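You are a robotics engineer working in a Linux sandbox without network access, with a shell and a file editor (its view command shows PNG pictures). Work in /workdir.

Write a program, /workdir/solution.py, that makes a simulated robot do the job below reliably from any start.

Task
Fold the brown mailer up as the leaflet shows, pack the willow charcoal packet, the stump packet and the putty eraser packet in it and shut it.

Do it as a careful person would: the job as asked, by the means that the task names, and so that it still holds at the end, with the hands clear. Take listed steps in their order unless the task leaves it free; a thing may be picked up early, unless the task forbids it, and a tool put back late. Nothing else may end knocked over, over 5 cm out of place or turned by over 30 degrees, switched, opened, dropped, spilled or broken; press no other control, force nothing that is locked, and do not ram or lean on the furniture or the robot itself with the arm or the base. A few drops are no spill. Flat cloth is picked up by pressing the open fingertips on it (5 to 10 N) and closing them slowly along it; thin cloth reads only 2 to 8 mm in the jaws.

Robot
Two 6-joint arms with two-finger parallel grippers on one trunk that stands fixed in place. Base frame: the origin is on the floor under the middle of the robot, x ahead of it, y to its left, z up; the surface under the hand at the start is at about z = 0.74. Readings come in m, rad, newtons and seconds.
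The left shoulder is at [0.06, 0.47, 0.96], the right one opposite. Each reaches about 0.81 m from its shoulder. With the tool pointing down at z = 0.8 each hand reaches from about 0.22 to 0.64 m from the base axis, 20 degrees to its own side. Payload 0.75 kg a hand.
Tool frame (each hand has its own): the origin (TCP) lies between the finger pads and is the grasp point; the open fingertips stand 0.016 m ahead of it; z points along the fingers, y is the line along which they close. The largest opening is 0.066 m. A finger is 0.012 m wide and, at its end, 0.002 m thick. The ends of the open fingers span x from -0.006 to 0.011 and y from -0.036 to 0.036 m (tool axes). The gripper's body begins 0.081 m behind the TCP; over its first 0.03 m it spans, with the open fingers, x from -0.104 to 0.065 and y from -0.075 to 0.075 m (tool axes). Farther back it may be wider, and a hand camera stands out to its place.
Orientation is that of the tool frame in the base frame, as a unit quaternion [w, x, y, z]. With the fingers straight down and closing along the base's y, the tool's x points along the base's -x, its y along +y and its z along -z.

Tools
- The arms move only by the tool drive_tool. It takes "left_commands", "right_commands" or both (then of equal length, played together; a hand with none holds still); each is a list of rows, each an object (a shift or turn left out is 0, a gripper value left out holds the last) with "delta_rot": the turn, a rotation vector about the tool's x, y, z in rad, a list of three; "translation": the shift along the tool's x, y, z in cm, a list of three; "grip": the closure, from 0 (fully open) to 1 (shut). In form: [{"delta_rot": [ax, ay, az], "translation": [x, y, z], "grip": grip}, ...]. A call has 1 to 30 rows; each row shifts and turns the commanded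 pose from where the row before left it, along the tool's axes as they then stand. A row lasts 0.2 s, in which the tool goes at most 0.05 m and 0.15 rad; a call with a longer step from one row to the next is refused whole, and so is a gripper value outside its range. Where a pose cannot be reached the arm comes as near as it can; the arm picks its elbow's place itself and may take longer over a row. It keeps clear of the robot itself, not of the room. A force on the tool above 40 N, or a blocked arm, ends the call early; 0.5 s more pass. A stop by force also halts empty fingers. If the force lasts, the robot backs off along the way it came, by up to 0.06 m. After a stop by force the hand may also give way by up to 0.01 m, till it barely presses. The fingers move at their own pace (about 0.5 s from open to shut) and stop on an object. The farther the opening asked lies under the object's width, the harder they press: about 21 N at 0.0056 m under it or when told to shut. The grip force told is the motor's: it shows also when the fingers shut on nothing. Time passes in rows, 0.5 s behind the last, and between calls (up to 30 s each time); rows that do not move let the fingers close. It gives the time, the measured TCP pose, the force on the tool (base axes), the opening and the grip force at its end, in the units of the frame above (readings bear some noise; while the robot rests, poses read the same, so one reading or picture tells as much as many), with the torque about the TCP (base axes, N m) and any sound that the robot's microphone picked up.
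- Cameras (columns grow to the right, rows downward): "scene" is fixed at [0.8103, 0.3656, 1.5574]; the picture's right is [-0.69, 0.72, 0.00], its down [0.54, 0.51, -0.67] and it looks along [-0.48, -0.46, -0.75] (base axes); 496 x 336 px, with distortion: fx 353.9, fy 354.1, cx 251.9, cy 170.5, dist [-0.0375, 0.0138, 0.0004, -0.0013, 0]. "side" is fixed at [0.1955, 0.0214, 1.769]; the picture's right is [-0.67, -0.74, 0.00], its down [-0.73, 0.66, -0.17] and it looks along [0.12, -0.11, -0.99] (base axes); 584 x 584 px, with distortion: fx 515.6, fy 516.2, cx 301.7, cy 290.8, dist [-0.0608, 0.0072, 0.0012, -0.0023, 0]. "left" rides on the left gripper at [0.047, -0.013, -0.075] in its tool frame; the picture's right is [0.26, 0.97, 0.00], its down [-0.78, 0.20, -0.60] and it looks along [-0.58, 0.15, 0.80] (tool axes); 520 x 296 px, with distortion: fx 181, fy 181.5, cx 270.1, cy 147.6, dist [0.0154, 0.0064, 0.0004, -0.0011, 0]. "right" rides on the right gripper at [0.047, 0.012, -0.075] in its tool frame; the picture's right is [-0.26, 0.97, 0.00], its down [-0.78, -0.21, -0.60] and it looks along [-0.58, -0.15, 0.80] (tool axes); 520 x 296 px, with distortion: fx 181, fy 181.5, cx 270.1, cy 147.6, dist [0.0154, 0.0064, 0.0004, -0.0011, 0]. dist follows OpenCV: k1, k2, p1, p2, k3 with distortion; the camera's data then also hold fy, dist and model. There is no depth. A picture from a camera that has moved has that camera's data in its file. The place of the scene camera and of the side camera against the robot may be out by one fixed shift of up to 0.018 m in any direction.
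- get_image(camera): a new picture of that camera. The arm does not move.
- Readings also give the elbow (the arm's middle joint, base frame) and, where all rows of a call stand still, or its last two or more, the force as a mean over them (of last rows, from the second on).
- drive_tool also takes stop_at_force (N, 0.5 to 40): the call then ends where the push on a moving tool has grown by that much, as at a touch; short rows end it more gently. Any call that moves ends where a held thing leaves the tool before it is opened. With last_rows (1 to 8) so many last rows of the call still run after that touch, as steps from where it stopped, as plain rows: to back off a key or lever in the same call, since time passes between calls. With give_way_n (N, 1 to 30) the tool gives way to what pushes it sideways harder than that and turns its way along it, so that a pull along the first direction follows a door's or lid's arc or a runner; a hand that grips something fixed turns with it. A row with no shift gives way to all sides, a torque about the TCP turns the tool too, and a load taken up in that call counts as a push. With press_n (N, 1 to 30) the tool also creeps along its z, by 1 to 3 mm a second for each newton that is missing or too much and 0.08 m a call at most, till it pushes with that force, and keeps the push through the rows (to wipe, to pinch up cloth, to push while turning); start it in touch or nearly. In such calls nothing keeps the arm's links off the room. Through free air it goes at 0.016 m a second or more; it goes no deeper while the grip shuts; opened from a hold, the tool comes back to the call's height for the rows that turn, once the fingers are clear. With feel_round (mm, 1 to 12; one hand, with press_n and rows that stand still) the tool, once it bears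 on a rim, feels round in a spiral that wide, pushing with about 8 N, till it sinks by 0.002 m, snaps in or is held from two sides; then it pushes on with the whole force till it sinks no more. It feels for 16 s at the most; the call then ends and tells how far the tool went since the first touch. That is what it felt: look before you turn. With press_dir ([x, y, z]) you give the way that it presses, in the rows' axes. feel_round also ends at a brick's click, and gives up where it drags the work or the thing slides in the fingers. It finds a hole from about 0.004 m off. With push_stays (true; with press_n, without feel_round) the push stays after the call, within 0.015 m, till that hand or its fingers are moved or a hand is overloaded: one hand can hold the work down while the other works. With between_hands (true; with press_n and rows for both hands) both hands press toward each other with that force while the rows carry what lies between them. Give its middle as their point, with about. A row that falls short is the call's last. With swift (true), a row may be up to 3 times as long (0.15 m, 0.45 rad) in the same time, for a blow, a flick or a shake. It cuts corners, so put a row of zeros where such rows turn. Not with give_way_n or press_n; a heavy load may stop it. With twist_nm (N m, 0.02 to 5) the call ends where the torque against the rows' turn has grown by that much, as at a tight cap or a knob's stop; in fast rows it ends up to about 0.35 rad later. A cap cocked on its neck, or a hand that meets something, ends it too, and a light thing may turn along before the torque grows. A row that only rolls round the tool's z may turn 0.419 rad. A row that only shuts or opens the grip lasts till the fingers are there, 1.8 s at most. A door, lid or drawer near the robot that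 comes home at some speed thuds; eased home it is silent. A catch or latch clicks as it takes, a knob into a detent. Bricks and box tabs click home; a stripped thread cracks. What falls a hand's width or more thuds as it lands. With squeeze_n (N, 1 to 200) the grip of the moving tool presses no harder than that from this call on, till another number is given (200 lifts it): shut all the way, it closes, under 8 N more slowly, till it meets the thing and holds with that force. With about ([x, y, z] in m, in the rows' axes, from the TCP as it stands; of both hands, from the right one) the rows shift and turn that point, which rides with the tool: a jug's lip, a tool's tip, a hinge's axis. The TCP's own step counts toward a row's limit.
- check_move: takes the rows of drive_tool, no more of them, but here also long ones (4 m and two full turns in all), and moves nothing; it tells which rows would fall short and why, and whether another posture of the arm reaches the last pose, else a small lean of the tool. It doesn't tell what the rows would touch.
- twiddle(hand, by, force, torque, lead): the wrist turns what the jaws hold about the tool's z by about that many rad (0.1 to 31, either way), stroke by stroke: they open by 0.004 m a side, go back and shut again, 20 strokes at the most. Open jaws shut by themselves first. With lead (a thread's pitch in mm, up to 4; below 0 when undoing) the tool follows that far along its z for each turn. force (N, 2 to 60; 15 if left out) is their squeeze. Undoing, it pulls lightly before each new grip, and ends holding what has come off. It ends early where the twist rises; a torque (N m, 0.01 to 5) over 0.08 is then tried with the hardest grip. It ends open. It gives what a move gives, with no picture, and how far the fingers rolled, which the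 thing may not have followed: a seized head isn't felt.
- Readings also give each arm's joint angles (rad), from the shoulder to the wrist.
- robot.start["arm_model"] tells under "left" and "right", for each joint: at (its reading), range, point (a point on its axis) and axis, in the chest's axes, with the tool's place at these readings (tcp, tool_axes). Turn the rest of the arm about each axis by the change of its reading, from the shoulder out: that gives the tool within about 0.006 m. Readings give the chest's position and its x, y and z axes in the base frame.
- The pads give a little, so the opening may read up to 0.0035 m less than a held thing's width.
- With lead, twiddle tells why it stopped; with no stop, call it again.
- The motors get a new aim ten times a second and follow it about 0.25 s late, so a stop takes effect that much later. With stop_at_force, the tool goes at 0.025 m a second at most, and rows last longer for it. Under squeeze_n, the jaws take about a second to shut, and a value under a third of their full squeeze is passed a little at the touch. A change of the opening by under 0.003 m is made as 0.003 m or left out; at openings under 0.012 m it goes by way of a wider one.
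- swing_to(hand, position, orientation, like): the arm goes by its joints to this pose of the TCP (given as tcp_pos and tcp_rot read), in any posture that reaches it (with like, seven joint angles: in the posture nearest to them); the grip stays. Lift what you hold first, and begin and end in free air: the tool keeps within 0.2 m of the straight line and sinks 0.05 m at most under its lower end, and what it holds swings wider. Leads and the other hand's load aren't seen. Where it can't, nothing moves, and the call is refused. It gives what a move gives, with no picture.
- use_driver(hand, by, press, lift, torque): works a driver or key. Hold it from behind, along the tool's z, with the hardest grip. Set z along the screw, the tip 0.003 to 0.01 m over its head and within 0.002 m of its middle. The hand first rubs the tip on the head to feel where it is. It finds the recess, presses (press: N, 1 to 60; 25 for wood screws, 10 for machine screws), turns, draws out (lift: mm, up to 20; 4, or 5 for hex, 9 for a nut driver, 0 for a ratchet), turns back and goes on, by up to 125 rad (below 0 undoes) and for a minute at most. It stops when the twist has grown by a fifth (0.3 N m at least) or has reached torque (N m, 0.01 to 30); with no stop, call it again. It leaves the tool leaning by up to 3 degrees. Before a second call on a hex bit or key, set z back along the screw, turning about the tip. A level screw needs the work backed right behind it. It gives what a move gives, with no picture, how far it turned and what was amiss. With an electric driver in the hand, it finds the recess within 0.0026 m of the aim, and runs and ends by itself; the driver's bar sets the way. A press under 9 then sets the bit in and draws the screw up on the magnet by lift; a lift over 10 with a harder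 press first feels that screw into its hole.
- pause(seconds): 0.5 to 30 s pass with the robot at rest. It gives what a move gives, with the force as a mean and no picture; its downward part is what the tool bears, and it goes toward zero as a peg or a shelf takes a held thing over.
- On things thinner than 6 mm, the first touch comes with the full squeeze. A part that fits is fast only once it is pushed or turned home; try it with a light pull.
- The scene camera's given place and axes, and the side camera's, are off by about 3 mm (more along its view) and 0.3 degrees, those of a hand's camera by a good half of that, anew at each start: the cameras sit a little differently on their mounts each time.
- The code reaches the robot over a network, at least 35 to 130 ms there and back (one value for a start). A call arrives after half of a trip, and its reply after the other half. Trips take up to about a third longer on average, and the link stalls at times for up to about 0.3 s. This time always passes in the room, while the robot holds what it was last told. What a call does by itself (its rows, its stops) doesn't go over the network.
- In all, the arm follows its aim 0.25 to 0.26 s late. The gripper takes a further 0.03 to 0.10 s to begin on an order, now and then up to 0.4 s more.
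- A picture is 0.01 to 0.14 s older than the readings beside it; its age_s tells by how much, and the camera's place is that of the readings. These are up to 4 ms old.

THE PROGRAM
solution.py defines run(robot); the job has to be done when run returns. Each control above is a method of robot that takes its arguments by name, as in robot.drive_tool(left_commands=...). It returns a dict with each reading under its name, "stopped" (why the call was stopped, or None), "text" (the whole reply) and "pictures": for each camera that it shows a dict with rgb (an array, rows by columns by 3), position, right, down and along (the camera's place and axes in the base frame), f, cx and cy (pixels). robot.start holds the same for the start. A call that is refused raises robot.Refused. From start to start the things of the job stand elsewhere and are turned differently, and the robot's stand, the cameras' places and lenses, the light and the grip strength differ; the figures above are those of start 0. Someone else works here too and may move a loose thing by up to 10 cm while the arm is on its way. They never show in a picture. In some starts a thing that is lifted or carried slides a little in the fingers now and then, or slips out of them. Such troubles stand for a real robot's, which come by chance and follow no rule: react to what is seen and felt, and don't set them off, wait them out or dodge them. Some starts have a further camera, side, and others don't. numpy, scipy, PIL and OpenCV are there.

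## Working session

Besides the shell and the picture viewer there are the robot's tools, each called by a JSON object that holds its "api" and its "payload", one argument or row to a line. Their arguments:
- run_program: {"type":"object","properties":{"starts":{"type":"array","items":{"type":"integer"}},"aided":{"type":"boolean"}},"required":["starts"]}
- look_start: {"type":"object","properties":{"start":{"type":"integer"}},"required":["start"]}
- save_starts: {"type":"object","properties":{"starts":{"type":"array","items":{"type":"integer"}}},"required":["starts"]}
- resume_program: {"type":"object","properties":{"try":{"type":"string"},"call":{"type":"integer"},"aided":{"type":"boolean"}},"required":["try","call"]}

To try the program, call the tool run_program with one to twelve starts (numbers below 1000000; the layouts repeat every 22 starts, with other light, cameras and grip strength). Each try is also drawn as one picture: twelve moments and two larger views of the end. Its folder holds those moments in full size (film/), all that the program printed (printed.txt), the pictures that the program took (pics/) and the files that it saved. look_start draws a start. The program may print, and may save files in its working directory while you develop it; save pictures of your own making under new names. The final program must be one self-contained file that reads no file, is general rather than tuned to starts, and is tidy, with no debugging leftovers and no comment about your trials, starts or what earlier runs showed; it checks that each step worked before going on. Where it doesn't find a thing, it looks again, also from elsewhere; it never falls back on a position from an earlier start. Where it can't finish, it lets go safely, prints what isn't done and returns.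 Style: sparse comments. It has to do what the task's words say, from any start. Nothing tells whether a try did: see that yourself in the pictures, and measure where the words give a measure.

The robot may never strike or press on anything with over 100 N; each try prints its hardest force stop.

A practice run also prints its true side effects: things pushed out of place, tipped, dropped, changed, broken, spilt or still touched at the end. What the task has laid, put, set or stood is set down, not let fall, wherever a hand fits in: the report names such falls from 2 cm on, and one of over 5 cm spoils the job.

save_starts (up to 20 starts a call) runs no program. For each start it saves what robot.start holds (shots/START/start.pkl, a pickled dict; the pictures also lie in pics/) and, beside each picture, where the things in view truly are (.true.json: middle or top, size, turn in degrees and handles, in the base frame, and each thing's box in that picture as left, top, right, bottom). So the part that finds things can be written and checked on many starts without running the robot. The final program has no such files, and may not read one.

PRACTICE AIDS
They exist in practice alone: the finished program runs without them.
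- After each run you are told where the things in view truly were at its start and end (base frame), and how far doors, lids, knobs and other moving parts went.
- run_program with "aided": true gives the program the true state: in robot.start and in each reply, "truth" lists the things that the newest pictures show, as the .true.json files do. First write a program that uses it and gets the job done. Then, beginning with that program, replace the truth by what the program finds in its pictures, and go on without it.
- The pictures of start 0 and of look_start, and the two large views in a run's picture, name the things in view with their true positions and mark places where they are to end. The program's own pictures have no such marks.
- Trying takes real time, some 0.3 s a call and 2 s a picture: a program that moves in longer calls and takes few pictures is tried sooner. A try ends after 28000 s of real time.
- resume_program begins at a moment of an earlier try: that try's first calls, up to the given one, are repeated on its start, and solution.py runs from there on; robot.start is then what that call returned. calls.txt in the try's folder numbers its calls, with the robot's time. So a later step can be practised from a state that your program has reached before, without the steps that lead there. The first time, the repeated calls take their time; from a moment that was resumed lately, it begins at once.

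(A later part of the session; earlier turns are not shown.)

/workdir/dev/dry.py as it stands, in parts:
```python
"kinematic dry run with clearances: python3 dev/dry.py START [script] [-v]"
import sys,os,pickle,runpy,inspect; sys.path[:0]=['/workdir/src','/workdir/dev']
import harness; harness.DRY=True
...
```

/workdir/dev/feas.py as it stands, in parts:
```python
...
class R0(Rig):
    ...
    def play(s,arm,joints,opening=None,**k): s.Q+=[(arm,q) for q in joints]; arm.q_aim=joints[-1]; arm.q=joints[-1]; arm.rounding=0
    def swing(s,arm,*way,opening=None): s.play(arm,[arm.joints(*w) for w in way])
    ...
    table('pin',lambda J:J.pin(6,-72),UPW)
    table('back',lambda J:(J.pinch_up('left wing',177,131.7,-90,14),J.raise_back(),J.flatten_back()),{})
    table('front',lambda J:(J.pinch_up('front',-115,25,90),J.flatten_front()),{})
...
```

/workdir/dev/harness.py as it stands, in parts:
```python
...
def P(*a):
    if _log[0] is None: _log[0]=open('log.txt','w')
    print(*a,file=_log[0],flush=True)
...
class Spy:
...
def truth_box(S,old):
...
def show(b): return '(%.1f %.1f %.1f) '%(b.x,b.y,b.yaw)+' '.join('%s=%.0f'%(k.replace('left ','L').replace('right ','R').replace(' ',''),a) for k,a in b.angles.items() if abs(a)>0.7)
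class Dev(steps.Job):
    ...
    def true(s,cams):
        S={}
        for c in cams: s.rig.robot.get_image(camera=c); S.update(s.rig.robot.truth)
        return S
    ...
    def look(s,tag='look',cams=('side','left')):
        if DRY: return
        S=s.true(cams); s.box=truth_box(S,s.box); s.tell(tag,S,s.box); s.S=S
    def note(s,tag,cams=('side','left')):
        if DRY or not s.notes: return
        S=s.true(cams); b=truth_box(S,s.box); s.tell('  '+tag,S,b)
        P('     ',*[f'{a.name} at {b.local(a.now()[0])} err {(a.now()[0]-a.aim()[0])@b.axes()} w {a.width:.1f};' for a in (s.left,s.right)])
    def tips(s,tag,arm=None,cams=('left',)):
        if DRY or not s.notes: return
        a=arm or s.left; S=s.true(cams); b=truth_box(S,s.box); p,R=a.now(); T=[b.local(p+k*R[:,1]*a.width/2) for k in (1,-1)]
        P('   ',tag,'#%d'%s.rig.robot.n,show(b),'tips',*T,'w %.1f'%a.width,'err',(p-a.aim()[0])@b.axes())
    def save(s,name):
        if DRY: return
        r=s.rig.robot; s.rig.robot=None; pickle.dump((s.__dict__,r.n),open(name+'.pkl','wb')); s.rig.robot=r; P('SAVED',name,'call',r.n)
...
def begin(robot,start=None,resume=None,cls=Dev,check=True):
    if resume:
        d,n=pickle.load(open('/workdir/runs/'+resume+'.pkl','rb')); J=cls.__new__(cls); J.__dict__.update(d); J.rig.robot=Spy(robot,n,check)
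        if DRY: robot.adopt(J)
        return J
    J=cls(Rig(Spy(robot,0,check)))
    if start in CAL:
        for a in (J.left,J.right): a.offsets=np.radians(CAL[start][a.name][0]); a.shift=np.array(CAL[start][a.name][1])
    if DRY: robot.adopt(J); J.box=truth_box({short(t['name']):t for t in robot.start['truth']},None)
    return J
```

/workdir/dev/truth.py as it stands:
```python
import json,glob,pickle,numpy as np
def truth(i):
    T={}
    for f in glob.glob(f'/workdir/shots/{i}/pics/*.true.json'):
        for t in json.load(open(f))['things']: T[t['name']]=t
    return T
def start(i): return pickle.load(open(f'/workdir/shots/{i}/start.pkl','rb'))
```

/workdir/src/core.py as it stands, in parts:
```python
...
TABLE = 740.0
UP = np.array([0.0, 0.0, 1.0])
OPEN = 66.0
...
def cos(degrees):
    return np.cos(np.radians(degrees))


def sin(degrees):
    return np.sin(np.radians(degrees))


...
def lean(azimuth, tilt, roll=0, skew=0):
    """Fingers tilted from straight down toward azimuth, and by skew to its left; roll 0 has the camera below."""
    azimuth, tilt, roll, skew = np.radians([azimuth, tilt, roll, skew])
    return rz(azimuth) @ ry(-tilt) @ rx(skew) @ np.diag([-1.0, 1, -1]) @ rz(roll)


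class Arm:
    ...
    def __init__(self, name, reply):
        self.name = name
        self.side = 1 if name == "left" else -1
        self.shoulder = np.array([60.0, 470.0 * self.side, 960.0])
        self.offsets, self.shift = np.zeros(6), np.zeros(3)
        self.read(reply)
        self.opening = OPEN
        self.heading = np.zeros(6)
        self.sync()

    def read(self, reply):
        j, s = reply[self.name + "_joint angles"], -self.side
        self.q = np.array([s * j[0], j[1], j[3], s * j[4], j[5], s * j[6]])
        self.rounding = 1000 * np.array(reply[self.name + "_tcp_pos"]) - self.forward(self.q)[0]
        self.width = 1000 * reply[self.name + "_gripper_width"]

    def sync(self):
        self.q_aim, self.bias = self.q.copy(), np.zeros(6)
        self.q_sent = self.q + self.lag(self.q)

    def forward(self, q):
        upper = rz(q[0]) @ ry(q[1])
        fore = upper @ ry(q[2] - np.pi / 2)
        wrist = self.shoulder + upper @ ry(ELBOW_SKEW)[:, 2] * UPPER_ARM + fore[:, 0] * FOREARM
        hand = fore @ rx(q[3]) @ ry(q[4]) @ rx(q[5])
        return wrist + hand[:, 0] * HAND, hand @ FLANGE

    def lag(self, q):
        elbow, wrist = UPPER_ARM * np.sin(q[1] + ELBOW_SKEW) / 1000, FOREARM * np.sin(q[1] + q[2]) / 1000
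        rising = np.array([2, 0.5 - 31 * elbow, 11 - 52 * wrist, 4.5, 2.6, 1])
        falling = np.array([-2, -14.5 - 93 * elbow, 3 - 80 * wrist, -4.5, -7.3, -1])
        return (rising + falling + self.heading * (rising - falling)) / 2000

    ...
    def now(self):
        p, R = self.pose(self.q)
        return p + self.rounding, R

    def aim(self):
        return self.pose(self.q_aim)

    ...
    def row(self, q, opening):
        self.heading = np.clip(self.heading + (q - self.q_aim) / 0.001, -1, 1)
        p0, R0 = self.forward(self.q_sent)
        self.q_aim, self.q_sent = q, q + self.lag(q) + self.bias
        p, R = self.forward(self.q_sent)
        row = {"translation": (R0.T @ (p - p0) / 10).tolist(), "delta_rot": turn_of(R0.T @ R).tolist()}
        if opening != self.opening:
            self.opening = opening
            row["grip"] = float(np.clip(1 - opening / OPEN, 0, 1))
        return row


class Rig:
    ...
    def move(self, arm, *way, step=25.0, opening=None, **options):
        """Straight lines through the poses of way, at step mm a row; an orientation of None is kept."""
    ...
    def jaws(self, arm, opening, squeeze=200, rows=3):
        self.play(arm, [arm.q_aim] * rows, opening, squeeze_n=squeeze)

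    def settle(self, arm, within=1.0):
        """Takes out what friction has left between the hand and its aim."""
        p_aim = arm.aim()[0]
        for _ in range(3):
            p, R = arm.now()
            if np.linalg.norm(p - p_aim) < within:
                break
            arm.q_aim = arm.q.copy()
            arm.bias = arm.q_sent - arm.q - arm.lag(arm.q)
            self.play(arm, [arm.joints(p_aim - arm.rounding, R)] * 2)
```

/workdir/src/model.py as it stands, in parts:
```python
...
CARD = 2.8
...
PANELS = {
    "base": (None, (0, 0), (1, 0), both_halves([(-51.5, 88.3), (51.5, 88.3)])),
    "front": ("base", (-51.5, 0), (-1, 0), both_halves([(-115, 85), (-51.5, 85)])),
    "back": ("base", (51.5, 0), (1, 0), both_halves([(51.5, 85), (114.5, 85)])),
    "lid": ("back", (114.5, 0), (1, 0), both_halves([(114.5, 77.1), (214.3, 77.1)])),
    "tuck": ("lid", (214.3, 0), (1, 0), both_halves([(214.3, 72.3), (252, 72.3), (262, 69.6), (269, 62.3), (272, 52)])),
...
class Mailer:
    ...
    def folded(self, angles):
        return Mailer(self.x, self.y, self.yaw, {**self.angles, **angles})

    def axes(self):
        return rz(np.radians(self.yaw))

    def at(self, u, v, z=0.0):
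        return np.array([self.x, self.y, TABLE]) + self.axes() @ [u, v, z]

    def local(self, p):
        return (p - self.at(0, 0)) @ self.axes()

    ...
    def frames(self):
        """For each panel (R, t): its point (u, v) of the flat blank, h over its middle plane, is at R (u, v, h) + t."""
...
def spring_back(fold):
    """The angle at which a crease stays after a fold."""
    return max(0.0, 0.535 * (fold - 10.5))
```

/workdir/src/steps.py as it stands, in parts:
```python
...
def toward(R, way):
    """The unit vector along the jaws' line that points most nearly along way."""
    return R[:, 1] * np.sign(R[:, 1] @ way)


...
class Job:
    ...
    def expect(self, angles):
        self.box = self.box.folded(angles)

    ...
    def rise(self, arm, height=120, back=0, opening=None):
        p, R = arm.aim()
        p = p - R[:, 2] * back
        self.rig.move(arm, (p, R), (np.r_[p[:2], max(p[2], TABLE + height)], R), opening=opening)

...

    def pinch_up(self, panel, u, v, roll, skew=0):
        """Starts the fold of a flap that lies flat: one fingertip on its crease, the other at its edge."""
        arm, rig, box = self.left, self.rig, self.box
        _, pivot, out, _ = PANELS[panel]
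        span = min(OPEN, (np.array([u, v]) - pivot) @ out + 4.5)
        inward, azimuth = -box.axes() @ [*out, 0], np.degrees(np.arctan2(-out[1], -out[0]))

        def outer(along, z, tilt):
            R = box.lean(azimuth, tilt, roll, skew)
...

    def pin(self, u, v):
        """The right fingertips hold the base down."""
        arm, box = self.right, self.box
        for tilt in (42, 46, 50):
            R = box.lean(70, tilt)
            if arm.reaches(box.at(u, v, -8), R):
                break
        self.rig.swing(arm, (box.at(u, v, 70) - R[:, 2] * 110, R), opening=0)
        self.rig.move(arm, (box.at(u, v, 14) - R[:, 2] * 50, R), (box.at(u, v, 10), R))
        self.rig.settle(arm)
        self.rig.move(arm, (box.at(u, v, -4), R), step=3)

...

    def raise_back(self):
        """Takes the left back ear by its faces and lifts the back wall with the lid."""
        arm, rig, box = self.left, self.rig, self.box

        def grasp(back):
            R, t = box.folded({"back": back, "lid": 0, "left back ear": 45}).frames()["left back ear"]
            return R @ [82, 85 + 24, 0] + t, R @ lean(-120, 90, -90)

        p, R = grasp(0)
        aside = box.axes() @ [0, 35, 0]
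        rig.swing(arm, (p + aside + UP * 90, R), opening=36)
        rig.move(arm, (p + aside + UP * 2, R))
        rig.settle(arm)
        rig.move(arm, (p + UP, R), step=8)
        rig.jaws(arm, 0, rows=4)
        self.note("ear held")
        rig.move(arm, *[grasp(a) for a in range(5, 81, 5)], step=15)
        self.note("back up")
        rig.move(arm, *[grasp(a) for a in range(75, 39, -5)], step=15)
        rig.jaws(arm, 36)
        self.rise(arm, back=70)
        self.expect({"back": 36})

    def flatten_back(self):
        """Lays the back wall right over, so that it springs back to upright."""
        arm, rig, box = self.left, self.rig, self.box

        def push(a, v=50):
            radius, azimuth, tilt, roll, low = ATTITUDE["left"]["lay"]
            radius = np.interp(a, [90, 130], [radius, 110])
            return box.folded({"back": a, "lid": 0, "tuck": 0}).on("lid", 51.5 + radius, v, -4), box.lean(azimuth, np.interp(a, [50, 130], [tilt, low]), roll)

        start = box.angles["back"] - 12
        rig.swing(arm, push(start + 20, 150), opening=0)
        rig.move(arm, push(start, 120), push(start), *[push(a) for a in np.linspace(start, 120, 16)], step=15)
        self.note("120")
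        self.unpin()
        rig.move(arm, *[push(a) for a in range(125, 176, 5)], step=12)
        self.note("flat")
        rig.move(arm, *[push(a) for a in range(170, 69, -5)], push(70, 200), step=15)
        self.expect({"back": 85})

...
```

```bash
cd /workdir; d=$(ls -d runs/* | tail -1); echo $d; cat $d/log.txt
```

```text
runs/028_start6
right inner 5 -3 -5 8
    push t41.1 0.0 tips [  24.  -152.4    8.7] [  24.4 -217.8    0.8] w 65.9 grip 0.1 F [15.0, -20.6, -6.4] moved [-0.1  1.4]
    sq t44.6 1.0 tips [  25.2 -173.2    2.9] [  25.8 -217.6    1.1] w 44.5 grip 3.7 F [-5.2, 6.1, 4.2] moved [-0.3  5.4]
    40 t47.4 0.1 tips [  26.2 -184.3   20.3] [  26.2 -185.2   21.1] w 1.2 grip 0.1 F [9.6, -8.2, -8.7] moved [-0.3  4.6]
look #54 t51 (375.6 234.3 -9.3)  z 0.742 tilt 0
left inner 5 -3 -5 8
    push t61.0 -0.0 tips [ 23.2 221.3  -0.7] [ 23.2 155.9   7.4] w 65.9 grip 0.0 F [-8.8, 1.3, 2.3] moved [ 0.6 -6.5]
    sq t64.1 0.2 tips [ 23.6 221.3  -0.7] [ 24.1 167.1   1.9] w 54.2 grip 8.8 F [-2.8, 0.3, 13.6] moved [ 0.6 -6.3]
    40 t66.9 2.8 tips [ 23.6 196.6  25.6] [ 23.1 170.6   3.8] w 33.9 grip 0.0 F [-7.4, 4.5, 3.9] moved [-1.9 -3.2]
look #70 t70 (374.4 225.3 -8.9) Ltop=-1 Linner=3 z 0.742 tilt 0
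left back ear 5 -3 -5 8
    push t77.9 0.0 tips [ 78.8 134.3   1.7] [79.  82.8  8.2] w 51.9 grip 0.2 F [11.4, -2.6, -6.2] moved [-0.1 -6.8]
    sq t80.9 -0.0 tips [ 78.6 132.2   2. ] [ 79.2 105.    3.9] w 27.3 grip 0.2 F [7.4, -0.7, 3.6] moved [  1.  -10.8]
    40 t83.7 -0.0 tips [ 74.5 110.6  14.1] [ 74.5 110.6  14.1] w 0.0 grip 25.5 F [-10.8, 9.4, 3.4] moved [  4.3 -14.6]
look #86 t87 (377.3 208.1 -9.7) Ltop=-1 Linner=3 z 0.742 tilt 0
front 5 -3 -5 8
    push t97.3 0.0 tips [-52.7  -1.4   6.3] [-118.3   -0.3   -0.3] w 65.9 grip 0.4 F [-11.0, 8.3, 11.2] moved [ 0.2 -0.1]
    sq t101.2 0.0 tips [-68.6   1.    2.4] [-106.3    2.1    0.3] w 37.8 grip 1.3 F [3.2, -3.3, -0.6] moved [ 8.5 -0.6]
    40 t103.8 -0.0 tips [-79.2   1.4  21.7] [-79.2   1.4  21.7] w 0.0 grip 5.0 F [-11.7, 7.1, 2.9] moved [11.5 -1.1]
look #102 t107 (389.3 204.5 -8.1) Ltop=-1 Linner=3 z 0.742 tilt 0
```

```bash
cd /workdir; cat > dev/pinch.py <<'E'
from harness import *
from steps import toward
def pinch(J,panel,u,v,roll,short=4,N=5,N2=5,sq=7,push=6,end=40,hover=0.5):
    arm,rig,box=J.left,J.rig,J.box
    _,pivot,out,_=PANELS[panel]
    Lf=(np.array([u,v])-pivot)@out; span=min(OPEN,Lf+4); t0=np.degrees(2.8/(Lf-short))
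    inward,az=-box.axes()@[*out,0],np.degrees(np.arctan2(-out[1],-out[0]))
    def outer(along,z,tilt,w=span):
        R=box.lean(az,tilt,roll); return box.at(u,v,z)+inward*along+toward(R,inward)*w/2,R
    def t(tag):
        S=J.true(('left',)); b=truth_box(S,J.box); p,R=arm.now(); T=[b.local(p+k*R[:,1]*arm.width/2) for k in (1,-1)]
        P('   ',tag,'t%.1f'%rig.robot.t,S[panel]['now'] if panel in S else None,'tips',*T,'w %.1f'%arm.width,'grip',rig.robot.last['left_grip_force'],'F',rig.robot.last['left_contact_force'],'moved',box.local(b.at(0,0))[:2])
    P(panel,short,N,N2,sq)
    rig.swing(arm,outer(-6,80,7),opening=span); rig.move(arm,outer(-6,8,7),outer(-6,hover,7),step=15); rig.settle(arm,0.7)
    rig.move(arm,outer(push,hover,7),step=2.5); t('push')
    rig.move(arm,*[outer(push,hover,a) for a in [*np.linspace(6,t0,4),*[t0]*6]],press_n=N); t('press')
    rig.play(arm,[arm.q_aim]*2,0,squeeze_n=sq,press_n=N); t('sq')
    p,R=arm.aim(); w=arm.width; tip=p+toward(R,inward)*w/2; d=Lf-w
    def inner(z,a):
        R=box.lean(az,-a,roll); return tip+UP*(z+d*sin(a))+inward*d*(1-cos(a))-toward(R,inward)*w/2,R
    R=inner(0,end/2)[1]
    rig.move(arm,*[inner(0,a) for a in [-1,1,3,*np.arange(6,end+1,4)]],press_n=N2,press_dir=(-R[2]).tolist()); t(end)
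    rig.jaws(arm,span,rows=1); rig.move(arm,inner(25,end*.8),inner(55,10),inner(90,0),step=15); P('    offset',(arm.now()[0]-arm.aim()[0])); arm.sync(); J.look(cams=('left',))
E
```

```text
(no output)
```

{"api": "resume_program", "payload": {
  "try": "023_start6",
  "call": 38,
  "aided": true
}}

```text
start 6: the program ran to its end; ended at 130 s after 64 calls; force stops 0; side effects: none; picture: runs/029_start6/film.png
truly, at the start (base frame, m): brown mailer middle [0.311, 0.045, 0.741], turned -90.0 degrees; willow charcoal packet middle [0.506, -0.397, 0.766], turned -151.0 degrees; brown mailer inside top [0.315, 0.045, 0.743], turned -90.0 degrees; stump packet middle [0.464, -0.323, 0.766], turned -151.0 degrees; putty eraser packet middle [0.422, -0.249, 0.766], turned -151.0 degrees; brown mailer front wall middle [0.229, 0.045, 0.741], turned to 0.0 degrees (shut 90.0, open 0.0); brown mailer right front ear middle [0.23, -0.063, 0.741], turned to -0.0 degrees (shut 90.0, open 0.0); brown mailer right outer wall middle [0.311, -0.075, 0.741], turned to -0.0 degrees (shut 90.0, open 0.0); brown mailer right wall top middle [0.311, -0.11, 0.741], turned to -0.0 degrees (shut 90.0, open 0.0); brown mailer back wall middle [0.395, 0.044, 0.741], turned to -0.0 degrees (shut 90.0, open 0.0); brown mailer right back ear middle [0.393, -0.063, 0.741], turned to 0.0 degrees (shut 90.0, open 0.0); brown mailer right inner wall middle [0.311, -0.144, 0.741], turned to -0.0 degrees (shut 90.0, open 0.0); brown mailer left front ear middle [0.23, 0.152, 0.741], turned to -0.0 degrees (shut 90.0, open 0.0); brown mailer left outer wall middle [0.311, 0.165, 0.741], turned to -0.0 degrees (shut 90.0, open 0.0); brown mailer left back ear middle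 [0.393, 0.152, 0.741], turned to 0.0 degrees (shut 90.0, open 0.0); brown mailer lid middle [0.476, 0.044, 0.741], turned to -0.0 degrees (shut 90.0, open 0.0)
truly, at the end (base frame, m): brown mailer middle [0.392, 0.206, 0.742], turned -96.0 degrees; willow charcoal packet middle [0.506, -0.397, 0.766], turned -151.0 degrees; brown mailer inside top [0.396, 0.205, 0.743], turned -96.0 degrees; stump packet middle [0.464, -0.323, 0.766], turned -151.0 degrees; putty eraser packet middle [0.422, -0.249, 0.766], turned -151.0 degrees; brown mailer front wall middle [0.31, 0.214, 0.746], turned to 9.4 degrees (shut 90.0, open 0.0); brown mailer left front ear middle [0.322, 0.321, 0.746], turned to 0.0 degrees (shut 90.0, open 0.0); brown mailer right front ear middle [0.3, 0.107, 0.746], turned to 0.0 degrees (shut 90.0, open 0.0); brown mailer left outer wall middle [0.404, 0.325, 0.742], turned to 0.6 degrees (shut 90.0, open 0.0); brown mailer right outer wall middle [0.38, 0.086, 0.742], turned to 0.7 degrees (shut 90.0, open 0.0); brown mailer back wall middle [0.475, 0.197, 0.742], turned to -0.5 degrees (shut 90.0, open 0.0); brown mailer left wall top middle [0.408, 0.36, 0.743], turned to -0.0 degrees (shut 90.0, open 0.0); brown mailer right wall top middle [0.376, 0.051, 0.743], turned to -0.1 degrees (shut 90.0, open 0.0); brown mailer left back ear middle [0.484, 0.304, 0.742], turned to 0.0 degrees (shut 90.0, open 0.0); brown mailer right back ear middle [0.462, 0.09, 0.742], turned to 0.0 degrees (shut 90.0, open 0.0); brown mailer left inner wall middle [0.411, 0.393, 0.75], turned to 12.4 degrees (shut 90.0, open 0.0)
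truly, parts that move: brown mailer front wall turns from 90 (shut) to 0 (open) degrees: 0 at the start, 0 to 11.6 on the way, 9.4 at the end; brown mailer right front ear turns from 90 (shut) to 0 (open) degrees: -0 at the start, -0 to -0 on the way, 0 at the end; brown mailer right outer wall turns from 90 (shut) to 0 (open) degrees: -0 at the start, -0 to 0.8 on the way, 0.7 at the end; brown mailer right wall top turns from 90 (shut) to 0 (open) degrees: -0 at the start, -0.7 to -0 on the way, -0.1 at the end; brown mailer back wall turns from 90 (shut) to 0 (open) degrees: -0 at the start, -0.9 to -0 on the way, -0.5 at the end; brown mailer right back ear turns from 90 (shut) to 0 (open) degrees: 0 at the start, 0 to 0 on the way, 0 at the end; brown mailer right inner wall turns from 90 (shut) to 0 (open) degrees: -0 at the start, -0 to 2.6 on the way, 2.6 at the end; brown mailer left front ear turns from 90 (shut) to 0 (open) degrees: -0 at the start, -0 to -0 on the way, 0 at the end
```

```bash
cd /workdir; d=$(ls -d runs/* | tail -1); echo $d; cat $d/log.txt
```

```text
runs/029_start6
right inner 4 5 5 7
    push t41.2 -0.0 tips [  24.5 -152.5    7.4] [  24.4 -217.9   -0.4] w 65.9 grip 0.0 F [13.4, -20.4, -7.0] moved [-0.1  2.6]
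    press t43.9 0.0 tips [  25.6 -153.3    2.3] [  25.9 -219.2    0.5] w 65.9 grip 0.1 F [-0.7, -1.0, 11.2] moved [0.2 0.7]
    sq t49.7 0.5 tips [  25.6 -157.2    2.6] [  25.3 -217.7    1.2] w 60.5 grip 7.0 F [0.2, -2.0, 8.3] moved [0.4 0.7]
    40 t53.4 2.5 tips [  25.7 -160.5    4.4] [  25.2 -186.4   25. ] w 33.1 grip 0.0 F [1.9, -1.4, 3.4] moved [ 0.8 -1.8]
    offset [ -2.6  -0.2 -22.6]
look #54 t57 (375.3 238.9 -9.6) Rinner=2 z 0.742 tilt 0
left inner 4 5 5 7
    push t66.5 0.0 tips [ 29.6 221.5   1.6] [ 28.7 156.1   9.4] w 65.9 grip 0.0 F [10.5, -0.5, -6.0] moved [-0.  -6.8]
    press t69.2 -0.0 tips [ 32.2 221.6  -1. ] [ 31.7 155.8   1.8] w 65.9 grip 0.1 F [0.8, 0.2, 7.4] moved [ 0.  -7.6]
    sq t75.1 0.2 tips [ 32.3 221.1  -0.9] [ 31.8 161.    1.7] w 60.1 grip 4.8 F [3.7, 1.6, 3.8] moved [ 0.  -7.5]
    40 t78.2 36.3 tips [ 33.3 207.2  39.7] [ 33.  161.6   4.3] w 57.7 grip 6.0 F [-4.6, 5.2, 12.4] moved [ 0.3 -9.2]
    offset [ 1.6 -2.5 -5.1]
look #70 t82 (373.1 227.5 -8.1) Linner=12 Rinner=2 z 0.741 tilt 0
left back ear 4 5 5 7
    push t89.4 -0.0 tips [ 76.8 134.1   0.2] [76.8 83.   6.5] w 51.5 grip 0.1 F [-4.3, 1.7, 4.1] moved [ 0. -6.]
    press t92.1 -0.0 tips [ 75.7 134.6  -1.1] [76.3 82.8  2.4] w 51.9 grip 0.7 F [-12.4, 4.1, 10.1] moved [-0.  -6.1]
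    sq t98.2 0.1 tips [ 75.9 134.3  -0.6] [76.9 97.3  1.8] w 37.1 grip 5.5 F [-7.8, 5.4, 7.3] moved [-0.2 -9.5]
    40 t101.7 0.0 tips [ 74.6 106.1   6.1] [ 74.6 106.1   6.1] w 0.0 grip 0.1 F [-6.5, 6.7, 4.1] moved [ -0.6 -11.2]
    offset [ -0.3   1.1 -16.5]
look #86 t105 (373.3 209.1 -9.7) Linner=12 Rinner=2 z 0.742 tilt 0
front 4 5 5 7
    push t114.7 0.0 tips [-42.6   0.1   8.5] [-107.6    0.9    0.4] w 65.5 grip 0.1 F [-6.1, 7.5, 3.3] moved [ 0.9 -0.7]
    press t117.4 0.0 tips [-41.9   0.    3. ] [-107.7    1.1   -0.3] w 65.9 grip 1.1 F [-6.9, 7.6, 7.0] moved [ 1.  -0.7]
    sq t123.3 0.1 tips [-54.5   1.1   2.3] [-105.9    1.9   -0.3] w 51.5 grip 5.5 F [-4.2, 4.6, 6.3] moved [ 7.2 -1.5]
    40 t126.9 11.6 tips [-58.3   3.3   4.4] [-87.4   3.8  26.8] w 36.7 grip 0.1 F [-11.3, 7.5, 5.0] moved [ 8.8 -2.1]
    offset [  5.6  -0.2 -11.1]
look #102 t130 (392.0 205.6 -5.8) front=9 Linner=12 Rinner=2 z 0.742 tilt 0
```

```bash
cd /workdir
cat >> dev/pinch.py <<'E'
def edge_pinch(J,panel,hinge,u,v,az,roll,sq,end,z=-1.5):
    arm,rig,box=J.left,J.rig,J.box
    def at(a,h=0):
        R,t=box.folded({hinge:a}).frames()[panel]; return R@[u,v,h-1.4]+t,R@lean(az,0,roll)
    def t(tag):
        S=J.true(('left',)); b=truth_box(S,J.box); p,R=arm.now(); T=[b.local(p+k*R[:,1]*arm.width/2) for k in (1,-1)]
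        P('   ',tag,'t%.1f'%rig.robot.t,show(b),'tips',*T,'w %.1f'%arm.width,'grip',rig.robot.last['left_grip_force'],'F',rig.robot.last['left_contact_force'])
    P(panel,hinge,sq)
    rig.swing(arm,at(0,80),opening=OPEN); rig.move(arm,at(0,10),step=15); rig.settle(arm,0.7); rig.move(arm,at(0,z),step=3); t('down')
    rig.jaws(arm,0,squeeze=sq,rows=1); t('sq')
    if arm.width>15:
        rig.move(arm,*[at(a) for a in range(0,21,4)],step=8); t(20)
        rig.move(arm,*[at(a) for a in range(24,end+1,4)],step=8); t(end)
        rig.move(arm,*[at(a) for a in range(end-5,end//2-1,-5)],step=8)
    else: end=0
    rig.jaws(arm,OPEN,rows=1); rig.move(arm,at(end//2,70)); J.look(cams=('left',))
E
cat > solution.py <<'E'
import sys; sys.path.insert(0,'/workdir/dev')
from pinch import *
def run(robot):
    J=begin(robot,resume='023_start6/a',check=False); L,R=J.left,J.right
    edge_pinch(J,'left inner','left inner',46.5-13,220-13,-135,0,15,40)
    edge_pinch(J,'left wing','back',169.7,117.5,-102,0,15,60)
    pinch(J,'front',-115,25,90,N=10,N2=10,sq=7)
E
sed -i 's/for a in \[-1,1,3,\*np.arange(6,end+1,4)\]/for a in [-2.5,-2,-1.5,-1,-.5,0,1,2,3,4,6,8,*np.arange(11,end+1,3)]/' dev/pinch.py
python3 dev/dry.py 6 2>&1 | tail -5
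```

```text
                                                                                                                             ~^^^^^^^^
  File "/workdir/dev/pinch.py", line 30, in t
    P('   ',tag,'t%.1f'%rig.robot.t,show(b),'tips',*T,'w %.1f'%arm.width,'grip',rig.robot.last['left_grip_force'],'F',rig.robot.last['left_contact_force'])
                                                                                ~~~~~~~~~~~~~~^^^^^^^^^^^^^^^^^^^
KeyError: 'left_grip_force'
```

{"api": "resume_program", "payload": {
  "try": "023_start6",
  "call": 38,
  "aided": true
}}

```text
start 6: the program crashed; ended at 61 s after 20 calls; force stops 0; side effects: none; picture: runs/030_start6/film.png
truly, at the start (base frame, m): brown mailer middle [0.311, 0.045, 0.741], turned -90.0 degrees; willow charcoal packet middle [0.506, -0.397, 0.766], turned -151.0 degrees; brown mailer inside top [0.315, 0.045, 0.743], turned -90.0 degrees; stump packet middle [0.464, -0.323, 0.766], turned -151.0 degrees; putty eraser packet middle [0.422, -0.249, 0.766], turned -151.0 degrees; brown mailer front wall middle [0.229, 0.045, 0.741], turned to 0.0 degrees (shut 90.0, open 0.0); brown mailer right front ear middle [0.23, -0.063, 0.741], turned to -0.0 degrees (shut 90.0, open 0.0); brown mailer right outer wall middle [0.311, -0.075, 0.741], turned to -0.0 degrees (shut 90.0, open 0.0); brown mailer right wall top middle [0.311, -0.11, 0.741], turned to -0.0 degrees (shut 90.0, open 0.0); brown mailer back wall middle [0.395, 0.044, 0.741], turned to -0.0 degrees (shut 90.0, open 0.0); brown mailer right back ear middle [0.393, -0.063, 0.741], turned to 0.0 degrees (shut 90.0, open 0.0); brown mailer right inner wall middle [0.311, -0.144, 0.741], turned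 to -0.0 degrees (shut 90.0, open 0.0); brown mailer left front ear middle [0.23, 0.152, 0.741], turned to -0.0 degrees (shut 90.0, open 0.0); brown mailer left outer wall middle [0.311, 0.165, 0.741], turned to -0.0 degrees (shut 90.0, open 0.0); brown mailer left back ear middle [0.393, 0.152, 0.741], turned to 0.0 degrees (shut 90.0, open 0.0); brown mailer lid middle [0.476, 0.044, 0.741], turned to -0.0 degrees (shut 90.0, open 0.0)
truly, at the end (base frame, m): brown mailer middle [0.355, 0.195, 0.742], turned -97.0 degrees; willow charcoal packet middle [0.506, -0.397, 0.766], turned -151.0 degrees; brown mailer inside top [0.358, 0.195, 0.743], turned -97.0 degrees; stump packet middle [0.464, -0.323, 0.766], turned -151.0 degrees; putty eraser packet middle [0.422, -0.249, 0.766], turned -151.0 degrees; brown mailer left lid wing middle [0.53, 0.275, 0.742], turned to -0.0 degrees (shut 90.0, open 0.0); brown mailer left back ear middle [0.449, 0.292, 0.742], turned to 0.0 degrees (shut 90.0, open 0.0); brown mailer lid middle [0.518, 0.175, 0.742], turned to 0.0 degrees (shut 90.0, open 0.0); brown mailer tuck flap middle [0.595, 0.166, 0.742], turned to 0.0 degrees (shut 90.0, open 0.0); brown mailer back wall middle [0.437, 0.185, 0.742], turned to -0.0 degrees (shut 90.0, open 0.0); brown mailer left outer wall middle [0.369, 0.315, 0.742], turned to 0.0 degrees (shut 90.0, open 0.0); brown mailer left wall top middle [0.373, 0.349, 0.742], turned to -0.0 degrees (shut 90.0, open 0.0); brown mailer left inner wall middle [0.377, 0.383, 0.742], turned to -0.0 degrees (shut 90.0, open 0.0); brown mailer right lid wing middle [0.505, 0.076, 0.742], turned to 0.0 degrees (shut 90.0, open 0.0); brown mailer right back ear middle [0.422, 0.079, 0.742], turned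 to 0.0 degrees (shut 90.0, open 0.0); brown mailer left front ear middle [0.287, 0.312, 0.742], turned to 0.0 degrees (shut 90.0, open 0.0)
truly, parts that move: brown mailer front wall turns from 90 (shut) to 0 (open) degrees: 0 at the start, 0 to 0 on the way, 0 at the end; brown mailer right front ear turns from 90 (shut) to 0 (open) degrees: -0 at the start, -0 to -0 on the way, 0 at the end; brown mailer right outer wall turns from 90 (shut) to 0 (open) degrees: -0 at the start, -0 to -0 on the way, 0 at the end; brown mailer right wall top turns from 90 (shut) to 0 (open) degrees: -0 at the start, -0 to -0 on the way, -0 at the end; brown mailer back wall turns from 90 (shut) to 0 (open) degrees: -0 at the start, -0 to -0 on the way, -0 at the end; brown mailer right back ear turns from 90 (shut) to 0 (open) degrees: 0 at the start, 0 to 0 on the way, 0 at the end; brown mailer right inner wall turns from 90 (shut) to 0 (open) degrees: -0 at the start, -0 to -0 on the way, -0 at the end; brown mailer left front ear turns from 90 (shut) to 0 (open) degrees: -0 at the start, -0 to -0 on the way, 0 at the end
Traceback (most recent call last):
  File "solution.py", line 6, in run
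    edge_pinch(J,'left wing','back',169.7,117.5,-102,0,15,60)
    ~~~~~~~~~~^^^^^^^^^^^^^^^^^^^^^^^^^^^^^^^^^^^^^^^^^^^^^^^
  File "/workdir/dev/pinch.py", line 33, in edge_pinch
    rig.jaws(arm,0,squeeze=sq,rows=1); t('sq')
    ~~~~~~~~^^^^^^^^^^^^^^^^^^^^^^^^^
  File "/workdir/src/core.py", line 191, in jaws
    self.play(arm, [arm.q_aim] * rows, opening, squeeze_n=squeeze)
    ~~~~~~~~~^^^^^^^^^^^^^^^^^^^^^^^^^^^^^^^^^^^^^^^^^^^^^^^^^^^^^
  File "/workdir/src/core.py", line 162, in play
    raise Trouble(f"the {arm.name} arm was held up: {reply['stopped']}")
core.Trouble: the left arm was held up: stopped in row 1 (left hand): the held thing left the tool; the commanded pose is now the measured one
```

```bash
cd /workdir; d=$(ls -d runs/* | tail -1); echo $d; cat $d/log.txt
```

```text
runs/030_start6
left inner left inner 15
    down t43.3 (374.8 227.3 -9.3)  tips [ 56.3 184.7  -0.9] [  9.9 231.5  -0.9] w 65.9 grip 0.0 F [-10.1, 0.1, 7.6]
    sq t47.7 (368.4 208.9 -5.6)  tips [ 52.1 226.7  -1. ] [ 52.1 226.7  -1. ] w 0.0 grip 0.9 F [-6.6, 0.3, 6.0]
look #50 t50 (368.4 208.9 -5.6)  z 0.742 tilt 0
left wing back 15
    down t58.1 (368.5 208.8 -5.6)  tips [203.  111.6  -1. ] [138.6 125.7  -1. ] w 65.9 grip 0.5 F [4.5, -1.8, 8.9]
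  call 58 ['stopped in row 1 (left hand): the held thing left the tool; the commanded pose is now the measured one']
```

```bash
cd /workdir
cat > solution.py <<'E'
import sys; sys.path.insert(0,'/workdir/dev')
from pinch import *
def run(robot):
    J=begin(robot,resume='023_start6/a',check=False); L,R=J.left,J.right
    k=dict(N=8,N2=12,sq=6,short=2)
    for a in (('right inner',25,-220,90),('left back ear',76,133,-90),('front',-115,28,90),('left inner',25,220,-90)):
        try: pinch(J,*a,**k)
        except Trouble as e:
            P(e); J.rig.jaws(L,OPEN); p,Rh=L.aim(); J.rig.move(L,(p+UP*80,Rh)); L.sync(); J.look()
E
```

```text
(no output)
```

{"api": "resume_program", "payload": {
  "try": "023_start6",
  "call": 38,
  "aided": true
}}

```text
start 6: the program crashed; ended at 112 s after 48 calls; force stops 1, the hardest at 53 N; side effects: none; picture: runs/031_start6/film.png
truly, at the start (base frame, m): brown mailer middle [0.311, 0.045, 0.741], turned -90.0 degrees; willow charcoal packet middle [0.506, -0.397, 0.766], turned -151.0 degrees; brown mailer inside top [0.315, 0.045, 0.743], turned -90.0 degrees; stump packet middle [0.464, -0.323, 0.766], turned -151.0 degrees; putty eraser packet middle [0.422, -0.249, 0.766], turned -151.0 degrees; brown mailer front wall middle [0.229, 0.045, 0.741], turned to 0.0 degrees (shut 90.0, open 0.0); brown mailer right front ear middle [0.23, -0.063, 0.741], turned to -0.0 degrees (shut 90.0, open 0.0); brown mailer right outer wall middle [0.311, -0.075, 0.741], turned to -0.0 degrees (shut 90.0, open 0.0); brown mailer right wall top middle [0.311, -0.11, 0.741], turned to -0.0 degrees (shut 90.0, open 0.0); brown mailer back wall middle [0.395, 0.044, 0.741], turned to -0.0 degrees (shut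 90.0, open 0.0); brown mailer right back ear middle [0.393, -0.063, 0.741], turned to 0.0 degrees (shut 90.0, open 0.0); brown mailer right inner wall middle [0.311, -0.144, 0.741], turned to -0.0 degrees (shut 90.0, open 0.0); brown mailer left front ear middle [0.23, 0.152, 0.741], turned to -0.0 degrees (shut 90.0, open 0.0); brown mailer left outer wall middle [0.311, 0.165, 0.741], turned to -0.0 degrees (shut 90.0, open 0.0); brown mailer left back ear middle [0.393, 0.152, 0.741], turned to 0.0 degrees (shut 90.0, open 0.0); brown mailer lid middle [0.476, 0.044, 0.741], turned to -0.0 degrees (shut 90.0, open 0.0)
truly, at the end (base frame, m): brown mailer middle [0.405, 0.217, 0.742], turned -99.0 degrees; willow charcoal packet middle [0.506, -0.397, 0.766], turned -151.0 degrees; brown mailer inside top [0.409, 0.216, 0.743], turned -99.0 degrees; stump packet middle [0.464, -0.323, 0.766], turned -151.0 degrees; putty eraser packet middle [0.422, -0.249, 0.766], turned -151.0 degrees; brown mailer front wall middle [0.324, 0.23, 0.742], turned to 0.0 degrees (shut 90.0, open 0.0); brown mailer left front ear middle [0.342, 0.336, 0.742], turned to 0.2 degrees (shut 90.0, open 0.0); brown mailer right front ear middle [0.307, 0.124, 0.742], turned to 0.4 degrees (shut 90.0, open 0.0); brown mailer left outer wall middle [0.425, 0.335, 0.742], turned to 0.1 degrees (shut 90.0, open 0.0); brown mailer left wall top middle [0.43, 0.37, 0.742], turned to 0.0 degrees (shut 90.0, open 0.0); brown mailer right outer wall middle [0.386, 0.099, 0.742], turned to 0.1 degrees (shut 90.0, open 0.0); brown mailer back wall middle [0.487, 0.204, 0.742], turned to -0.0 degrees (shut 90.0, open 0.0); brown mailer left inner wall middle [0.436, 0.403, 0.742], turned to 0.0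 degrees (shut 90.0, open 0.0); brown mailer left back ear middle [0.503, 0.309, 0.748], turned to 15.5 degrees (shut 90.0, open 0.0); brown mailer right wall top middle [0.38, 0.064, 0.742], turned to 0.0 degrees (shut 90.0, open 0.0); brown mailer right back ear middle [0.468, 0.098, 0.742], turned to 0.0 degrees (shut 90.0, open 0.0)
truly, parts that move: brown mailer front wall turns from 90 (shut) to 0 (open) degrees: 0 at the start, 0 to 0 on the way, 0 at the end; brown mailer right front ear turns from 90 (shut) to 0 (open) degrees: -0 at the start, -0 to 0.4 on the way, 0.4 at the end; brown mailer right outer wall turns from 90 (shut) to 0 (open) degrees: -0 at the start, -0 to 0.1 on the way, 0.1 at the end; brown mailer right wall top turns from 90 (shut) to 0 (open) degrees: -0 at the start, -0 to 0.2 on the way, 0 at the end; brown mailer back wall turns from 90 (shut) to 0 (open) degrees: -0 at the start, -0 to 0.1 on the way, -0 at the end; brown mailer right back ear turns from 90 (shut) to 0 (open) degrees: 0 at the start, 0 to 0 on the way, 0 at the end; brown mailer right inner wall turns from 90 (shut) to 0 (open) degrees: -0 at the start, -0 to -0 on the way, 0 at the end; brown mailer left front ear turns from 90 (shut) to 0 (open) degrees: -0 at the start, -0 to 0.2 on the way, 0.2 at the end
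Traceback (most recent call last):
  File "solution.py", line 7, in run
    try: pinch(J,*a,**k)
         ~~~~~^^^^^^^^^^
  File "/workdir/dev/pinch.py", line 22, in pinch
    rig.move(arm,*[inner(0,a) for a in [-2.5,-2,-1.5,-1,-.5,0,1,2,3,4,6,8,*np.arange(11,end+1,3)]],press_n=N2,press_dir=(-R[2]).tolist()); t(end)
    ~~~~~~~~^^^^^^^^^^^^^^^^^^^^^^^^^^^^^^^^^^^^^^^^^^^^^^^^^^^^^^^^^^^^^^^^^^^^^^^^^^^^^^^^^^^^^^^^^^^^^^^^^^^^^^^^^^^^^^^^^^^^^^^^^^^^^
  File "/workdir/src/core.py", line 175, in move
    self.play(arm, joints, opening, **options)
    ~~~~~~~~~^^^^^^^^^^^^^^^^^^^^^^^^^^^^^^^^^
  File "/workdir/src/core.py", line 162, in play
    raise Trouble(f"the {arm.name} arm was held up: {reply['stopped']}")
core.Trouble: the left arm was held up: None

During handling of the above exception, another exception occurred:

Traceback (most recent call last):
  File "solution.py", line 9, in run
    P(e); J.rig.jaws(L,OPEN); p,Rh=L.aim(); J.rig.move(L,(p+UP*80,Rh)); L.sync(); J.look()
          ~~~~~~~~~~^^^^^^^^
  File "/workdir/src/core.py", line 191, in jaws
    self.play(arm, [arm.q_aim] * rows, opening, squeeze_n=squeeze)
    ~~~~~~~~~^^^^^^^^^^^^^^^^^^^^^^^^^^^^^^^^^^^^^^^^^^^^^^^^^^^^^
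  File "/workdir/src/core.py", line 162, in play
    raise Trouble(f"the {arm.name} arm was held up: {reply['stopped']}")
core.Trouble: the left arm was held up: stopped in row 1 (left hand): the force on the tool passed its limit at 53 N (the readings are from after the stop); the commanded pose is now the measured one
```

```bash
cd /workdir; d=$(ls -d runs/* | tail -1); echo $d; cat $d/log.txt
```

```text
runs/031_start6
right inner 2 8 12 6
    push t41.2 -0.0 tips [  24.5 -152.5    7.4] [  24.4 -217.9   -0.4] w 65.9 grip 0.0 F [13.4, -20.4, -7.0] moved [-0.1  2.6]
    press t43.9 0.0 tips [  26.1 -153.4    2.4] [  26.  -219.3    0.7] w 65.9 grip 0.2 F [-3.2, 2.4, 13.3] moved [0.1 0.8]
    sq t49.8 0.0 tips [  25.8 -153.2    2.5] [  25.4 -217.5    0.8] w 64.4 grip 6.8 F [-3.0, 3.5, 11.5] moved [ 0.3 -0.2]
    40 t55.1 0.0 tips [  25.6 -154.2    3.7] [  25.2 -175.7   21.1] w 27.7 grip 0.1 F [-0.2, 1.4, 12.0] moved [  4.5 -10.1]
the left arm was held up: None
look #57 t61 (375.2 233.1 -9.2)  z 0.742 tilt 0
left back ear 2 8 12 6
    push t70.2 0.0 tips [ 76.2 134.7   1.2] [77.  83.3  7.9] w 51.9 grip 0.4 F [-12.1, 3.9, 2.7] moved [ 0.1 -6.9]
    press t73.0 -0.0 tips [ 75.5 134.7  -1. ] [76.8 82.5  2.2] w 52.3 grip 0.0 F [-11.3, 4.7, 13.5] moved [-0.  -7.2]
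    sq t78.8 -0.0 tips [ 75.4 134.5  -1.1] [76.6 90.1  1.6] w 44.5 grip 3.5 F [-6.6, 4.0, 10.7] moved [ 0.2 -8. ]
    40 t84.0 41.4 tips [ 76.5 122.8  30.9] [77.5 88.1  3.8] w 44.1 grip 5.7 F [-9.9, 7.5, 15.4] moved [ 1.  -7.9]
    offset [ -1.1  -3.1 -12.6]
look #73 t88 (374.4 224.0 -10.5) Lbackear=16 z 0.742 tilt 0
front 2 8 12 6
    push t97.4 0.0 tips [-50.   26.2   9.1] [-115.4   25.9    1. ] w 65.9 grip 0.1 F [-7.1, 5.1, 1.9] moved [5.8 0.2]
    press t100.1 -0.0 tips [-49.5  26.9   2.5] [-115.3   25.9   -0.4] w 65.9 grip 0.2 F [-5.8, 3.9, 8.8] moved [6.9 0. ]
    sq t106.0 -0.0 tips [-86.   25.6   2.3] [-115.3   25.8    1. ] w 29.3 grip 4.6 F [-6.1, 5.4, 6.5] moved [25.5  0.8]
the left arm was held up: None
  call 86 ['stopped in row 1 (left hand): the force on the tool passed its limit at 53 N (the readings are from after the stop); the commanded pose is now the measured one']
```

```bash
cd /workdir
python3 - <<'E'
s=open('src/core.py').read()
s=s.replace('''        self.heading = np.zeros(6)
        self.sync()
''','''        self.heading, self.pressing = np.zeros(6), False
        self.sync()
''')
s=s.replace('''    def forward(self, q):''','''    def anchor(self):
        """After a move through free air: takes up what is left between the hand and its aim."""
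        self.q_aim, self.bias = self.q.copy(), self.q_sent - self.q - self.lag(self.q)

    def forward(self, q):''')
s=s.replace('''        p0, R0 = self.forward(self.q_sent)
''','''        if self.pressing:
            self.heading[1] = 1
        p0, R0 = self.forward(self.q_sent)
''')
s=s.replace('''            arm.q_aim = arm.q.copy()
            arm.bias = arm.q_sent - arm.q - arm.lag(arm.q)
''','''            arm.anchor()
''')
open('src/core.py','w').write(s)
s=open('src/steps.py').read()
a=s.index('    def pinch_up'); b=s.index('    def pin(')
s=s[:a]+'''    def pinch_ear(self, wall, depth=6, tilt=3.6):
        """Starts the fold of a left ear that lies flat: one fingertip at its edge, the other on top by its crease."""
        arm, rig, box = self.left, self.rig, self.box
        u, inward = 76 if wall == "back" else -76, -box.axes()[:, 1]
        R = box.lean(-90, tilt, -90)
        p = box.at(u, 137.5) + toward(R, inward) * OPEN / 2
        rig.swing(arm, (p + UP * 70, R), opening=OPEN)
        arm.pressing = True
        rig.move(arm, (p + UP * 25, R), (p + UP * 8, R), step=9)
        arm.anchor()
        rig.move(arm, (p - UP * 0.2, R), step=3)
        self.tips("down")
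        rig.jaws(arm, 50, rows=1)
        self.tips("50")
        rig.move(arm, (p - UP * depth, R), step=3)
        rig.jaws(arm, 0, squeeze=7, rows=1)
        self.tips("squeezed")
        width, tip = arm.width, arm.now()[0] + toward(R, inward) * arm.width / 2
        tip[2] = TABLE + CARD - depth

        def turned(a, lift=0):
            R = box.lean(-90, -a, -90)
            return tip + (48 - width) * (UP * sin(a) + inward * (1 - cos(a))) + UP * lift - toward(R, inward) * width / 2, R

        rig.move(arm, *[turned(a) for a in (-2, 0, 2, *range(5, 46, 5))])
        self.tips("45")
        arm.pressing = False
        rig.jaws(arm, 60, rows=1)
        rig.move(arm, turned(38, 16), turned(15, 45), turned(0, 90), step=15)
        self.expect({f"left {wall} ear": 17})

'''+s[b:]
a=s.index('    def raise_back'); b=s.index('    def flatten_back')
s=s[:a]+'''    def raise_wall(self, wall):
        """Takes the wall's left ear by its faces and turns the wall up with it."""
        arm, rig, box = self.left, self.rig, self.box
        ear, (u, skew, top) = f"left {wall} ear", (80, 30, 80) if wall == "back" else (-78, 0, 45)

        def grasp(a):
            R, t = box.folded({wall: a, ear: 45}).frames()[ear]
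            return R @ [u, 85 + 24, 0] + t, R @ lean(-90 - skew, 90, -90)

        p, R = grasp(0)
        aside = box.axes() @ [0, 35, 0]
        rig.swing(arm, (p + aside + UP * 90, R), opening=36)
        rig.move(arm, (p + aside + UP * 2, R))
        rig.settle(arm)
        rig.move(arm, (p + UP, R), step=8)
        rig.jaws(arm, 0, rows=1)
        self.note("ear held")
        rig.move(arm, *[grasp(a) for a in np.linspace(0, top, 13)[1:]], step=15)
        self.note("wall up")
        rig.move(arm, *[grasp(a) for a in np.linspace(top, spring_back(top) + 3, 7)[1:]], step=15)
        rig.jaws(arm, 36, rows=1)
        self.rise(arm, back=70)
        self.expect({wall: spring_back(top)})

'''+s[b:]
open('src/steps.py','w').write(s)
s=open('dev/harness.py').read()
s=s.replace("J.rig.robot=Spy(robot,n,check)\n","J.rig.robot=Spy(robot,n,check); J.left.pressing=J.right.pressing=False\n")
s=s.replace("'err',(p-a.aim()[0])@b.axes())\n    def save","'err',(p-a.aim()[0])@b.axes(),'F',s.rig.robot.last[a.name+'_contact_force'],s.rig.robot.last[a.name+'_grip_force'])\n    def save")
open('dev/harness.py','w').write(s)
E
cat > solution.py <<'E'
import sys; sys.path.insert(0,'/workdir/dev')
from harness import *
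def run(robot):
    J=begin(robot,resume='023_start6/a',check=False); L,R=J.left,J.right
    J.pinch_ear('front'); J.look()
    J.pinch_ear('back'); J.look(); J.save('b')
    J.raise_wall('front'); J.look()
    J.raise_wall('back'); J.look(); J.save('c')
E
python3 dev/dry.py 6
```

```text
5 pinch_ear  |  | touches front,left front ear
6 pinch_ear  |  | touches back,left back ear
7 raise_wall  | table -11 lump; lump>left inner 3 [-58. 102.  32.] | touches left front ear
8 raise_wall  | table 12 rail; leaflet 5 [ 80. 137.  20.]; -q4 12  | touches left back ear
time 60
```

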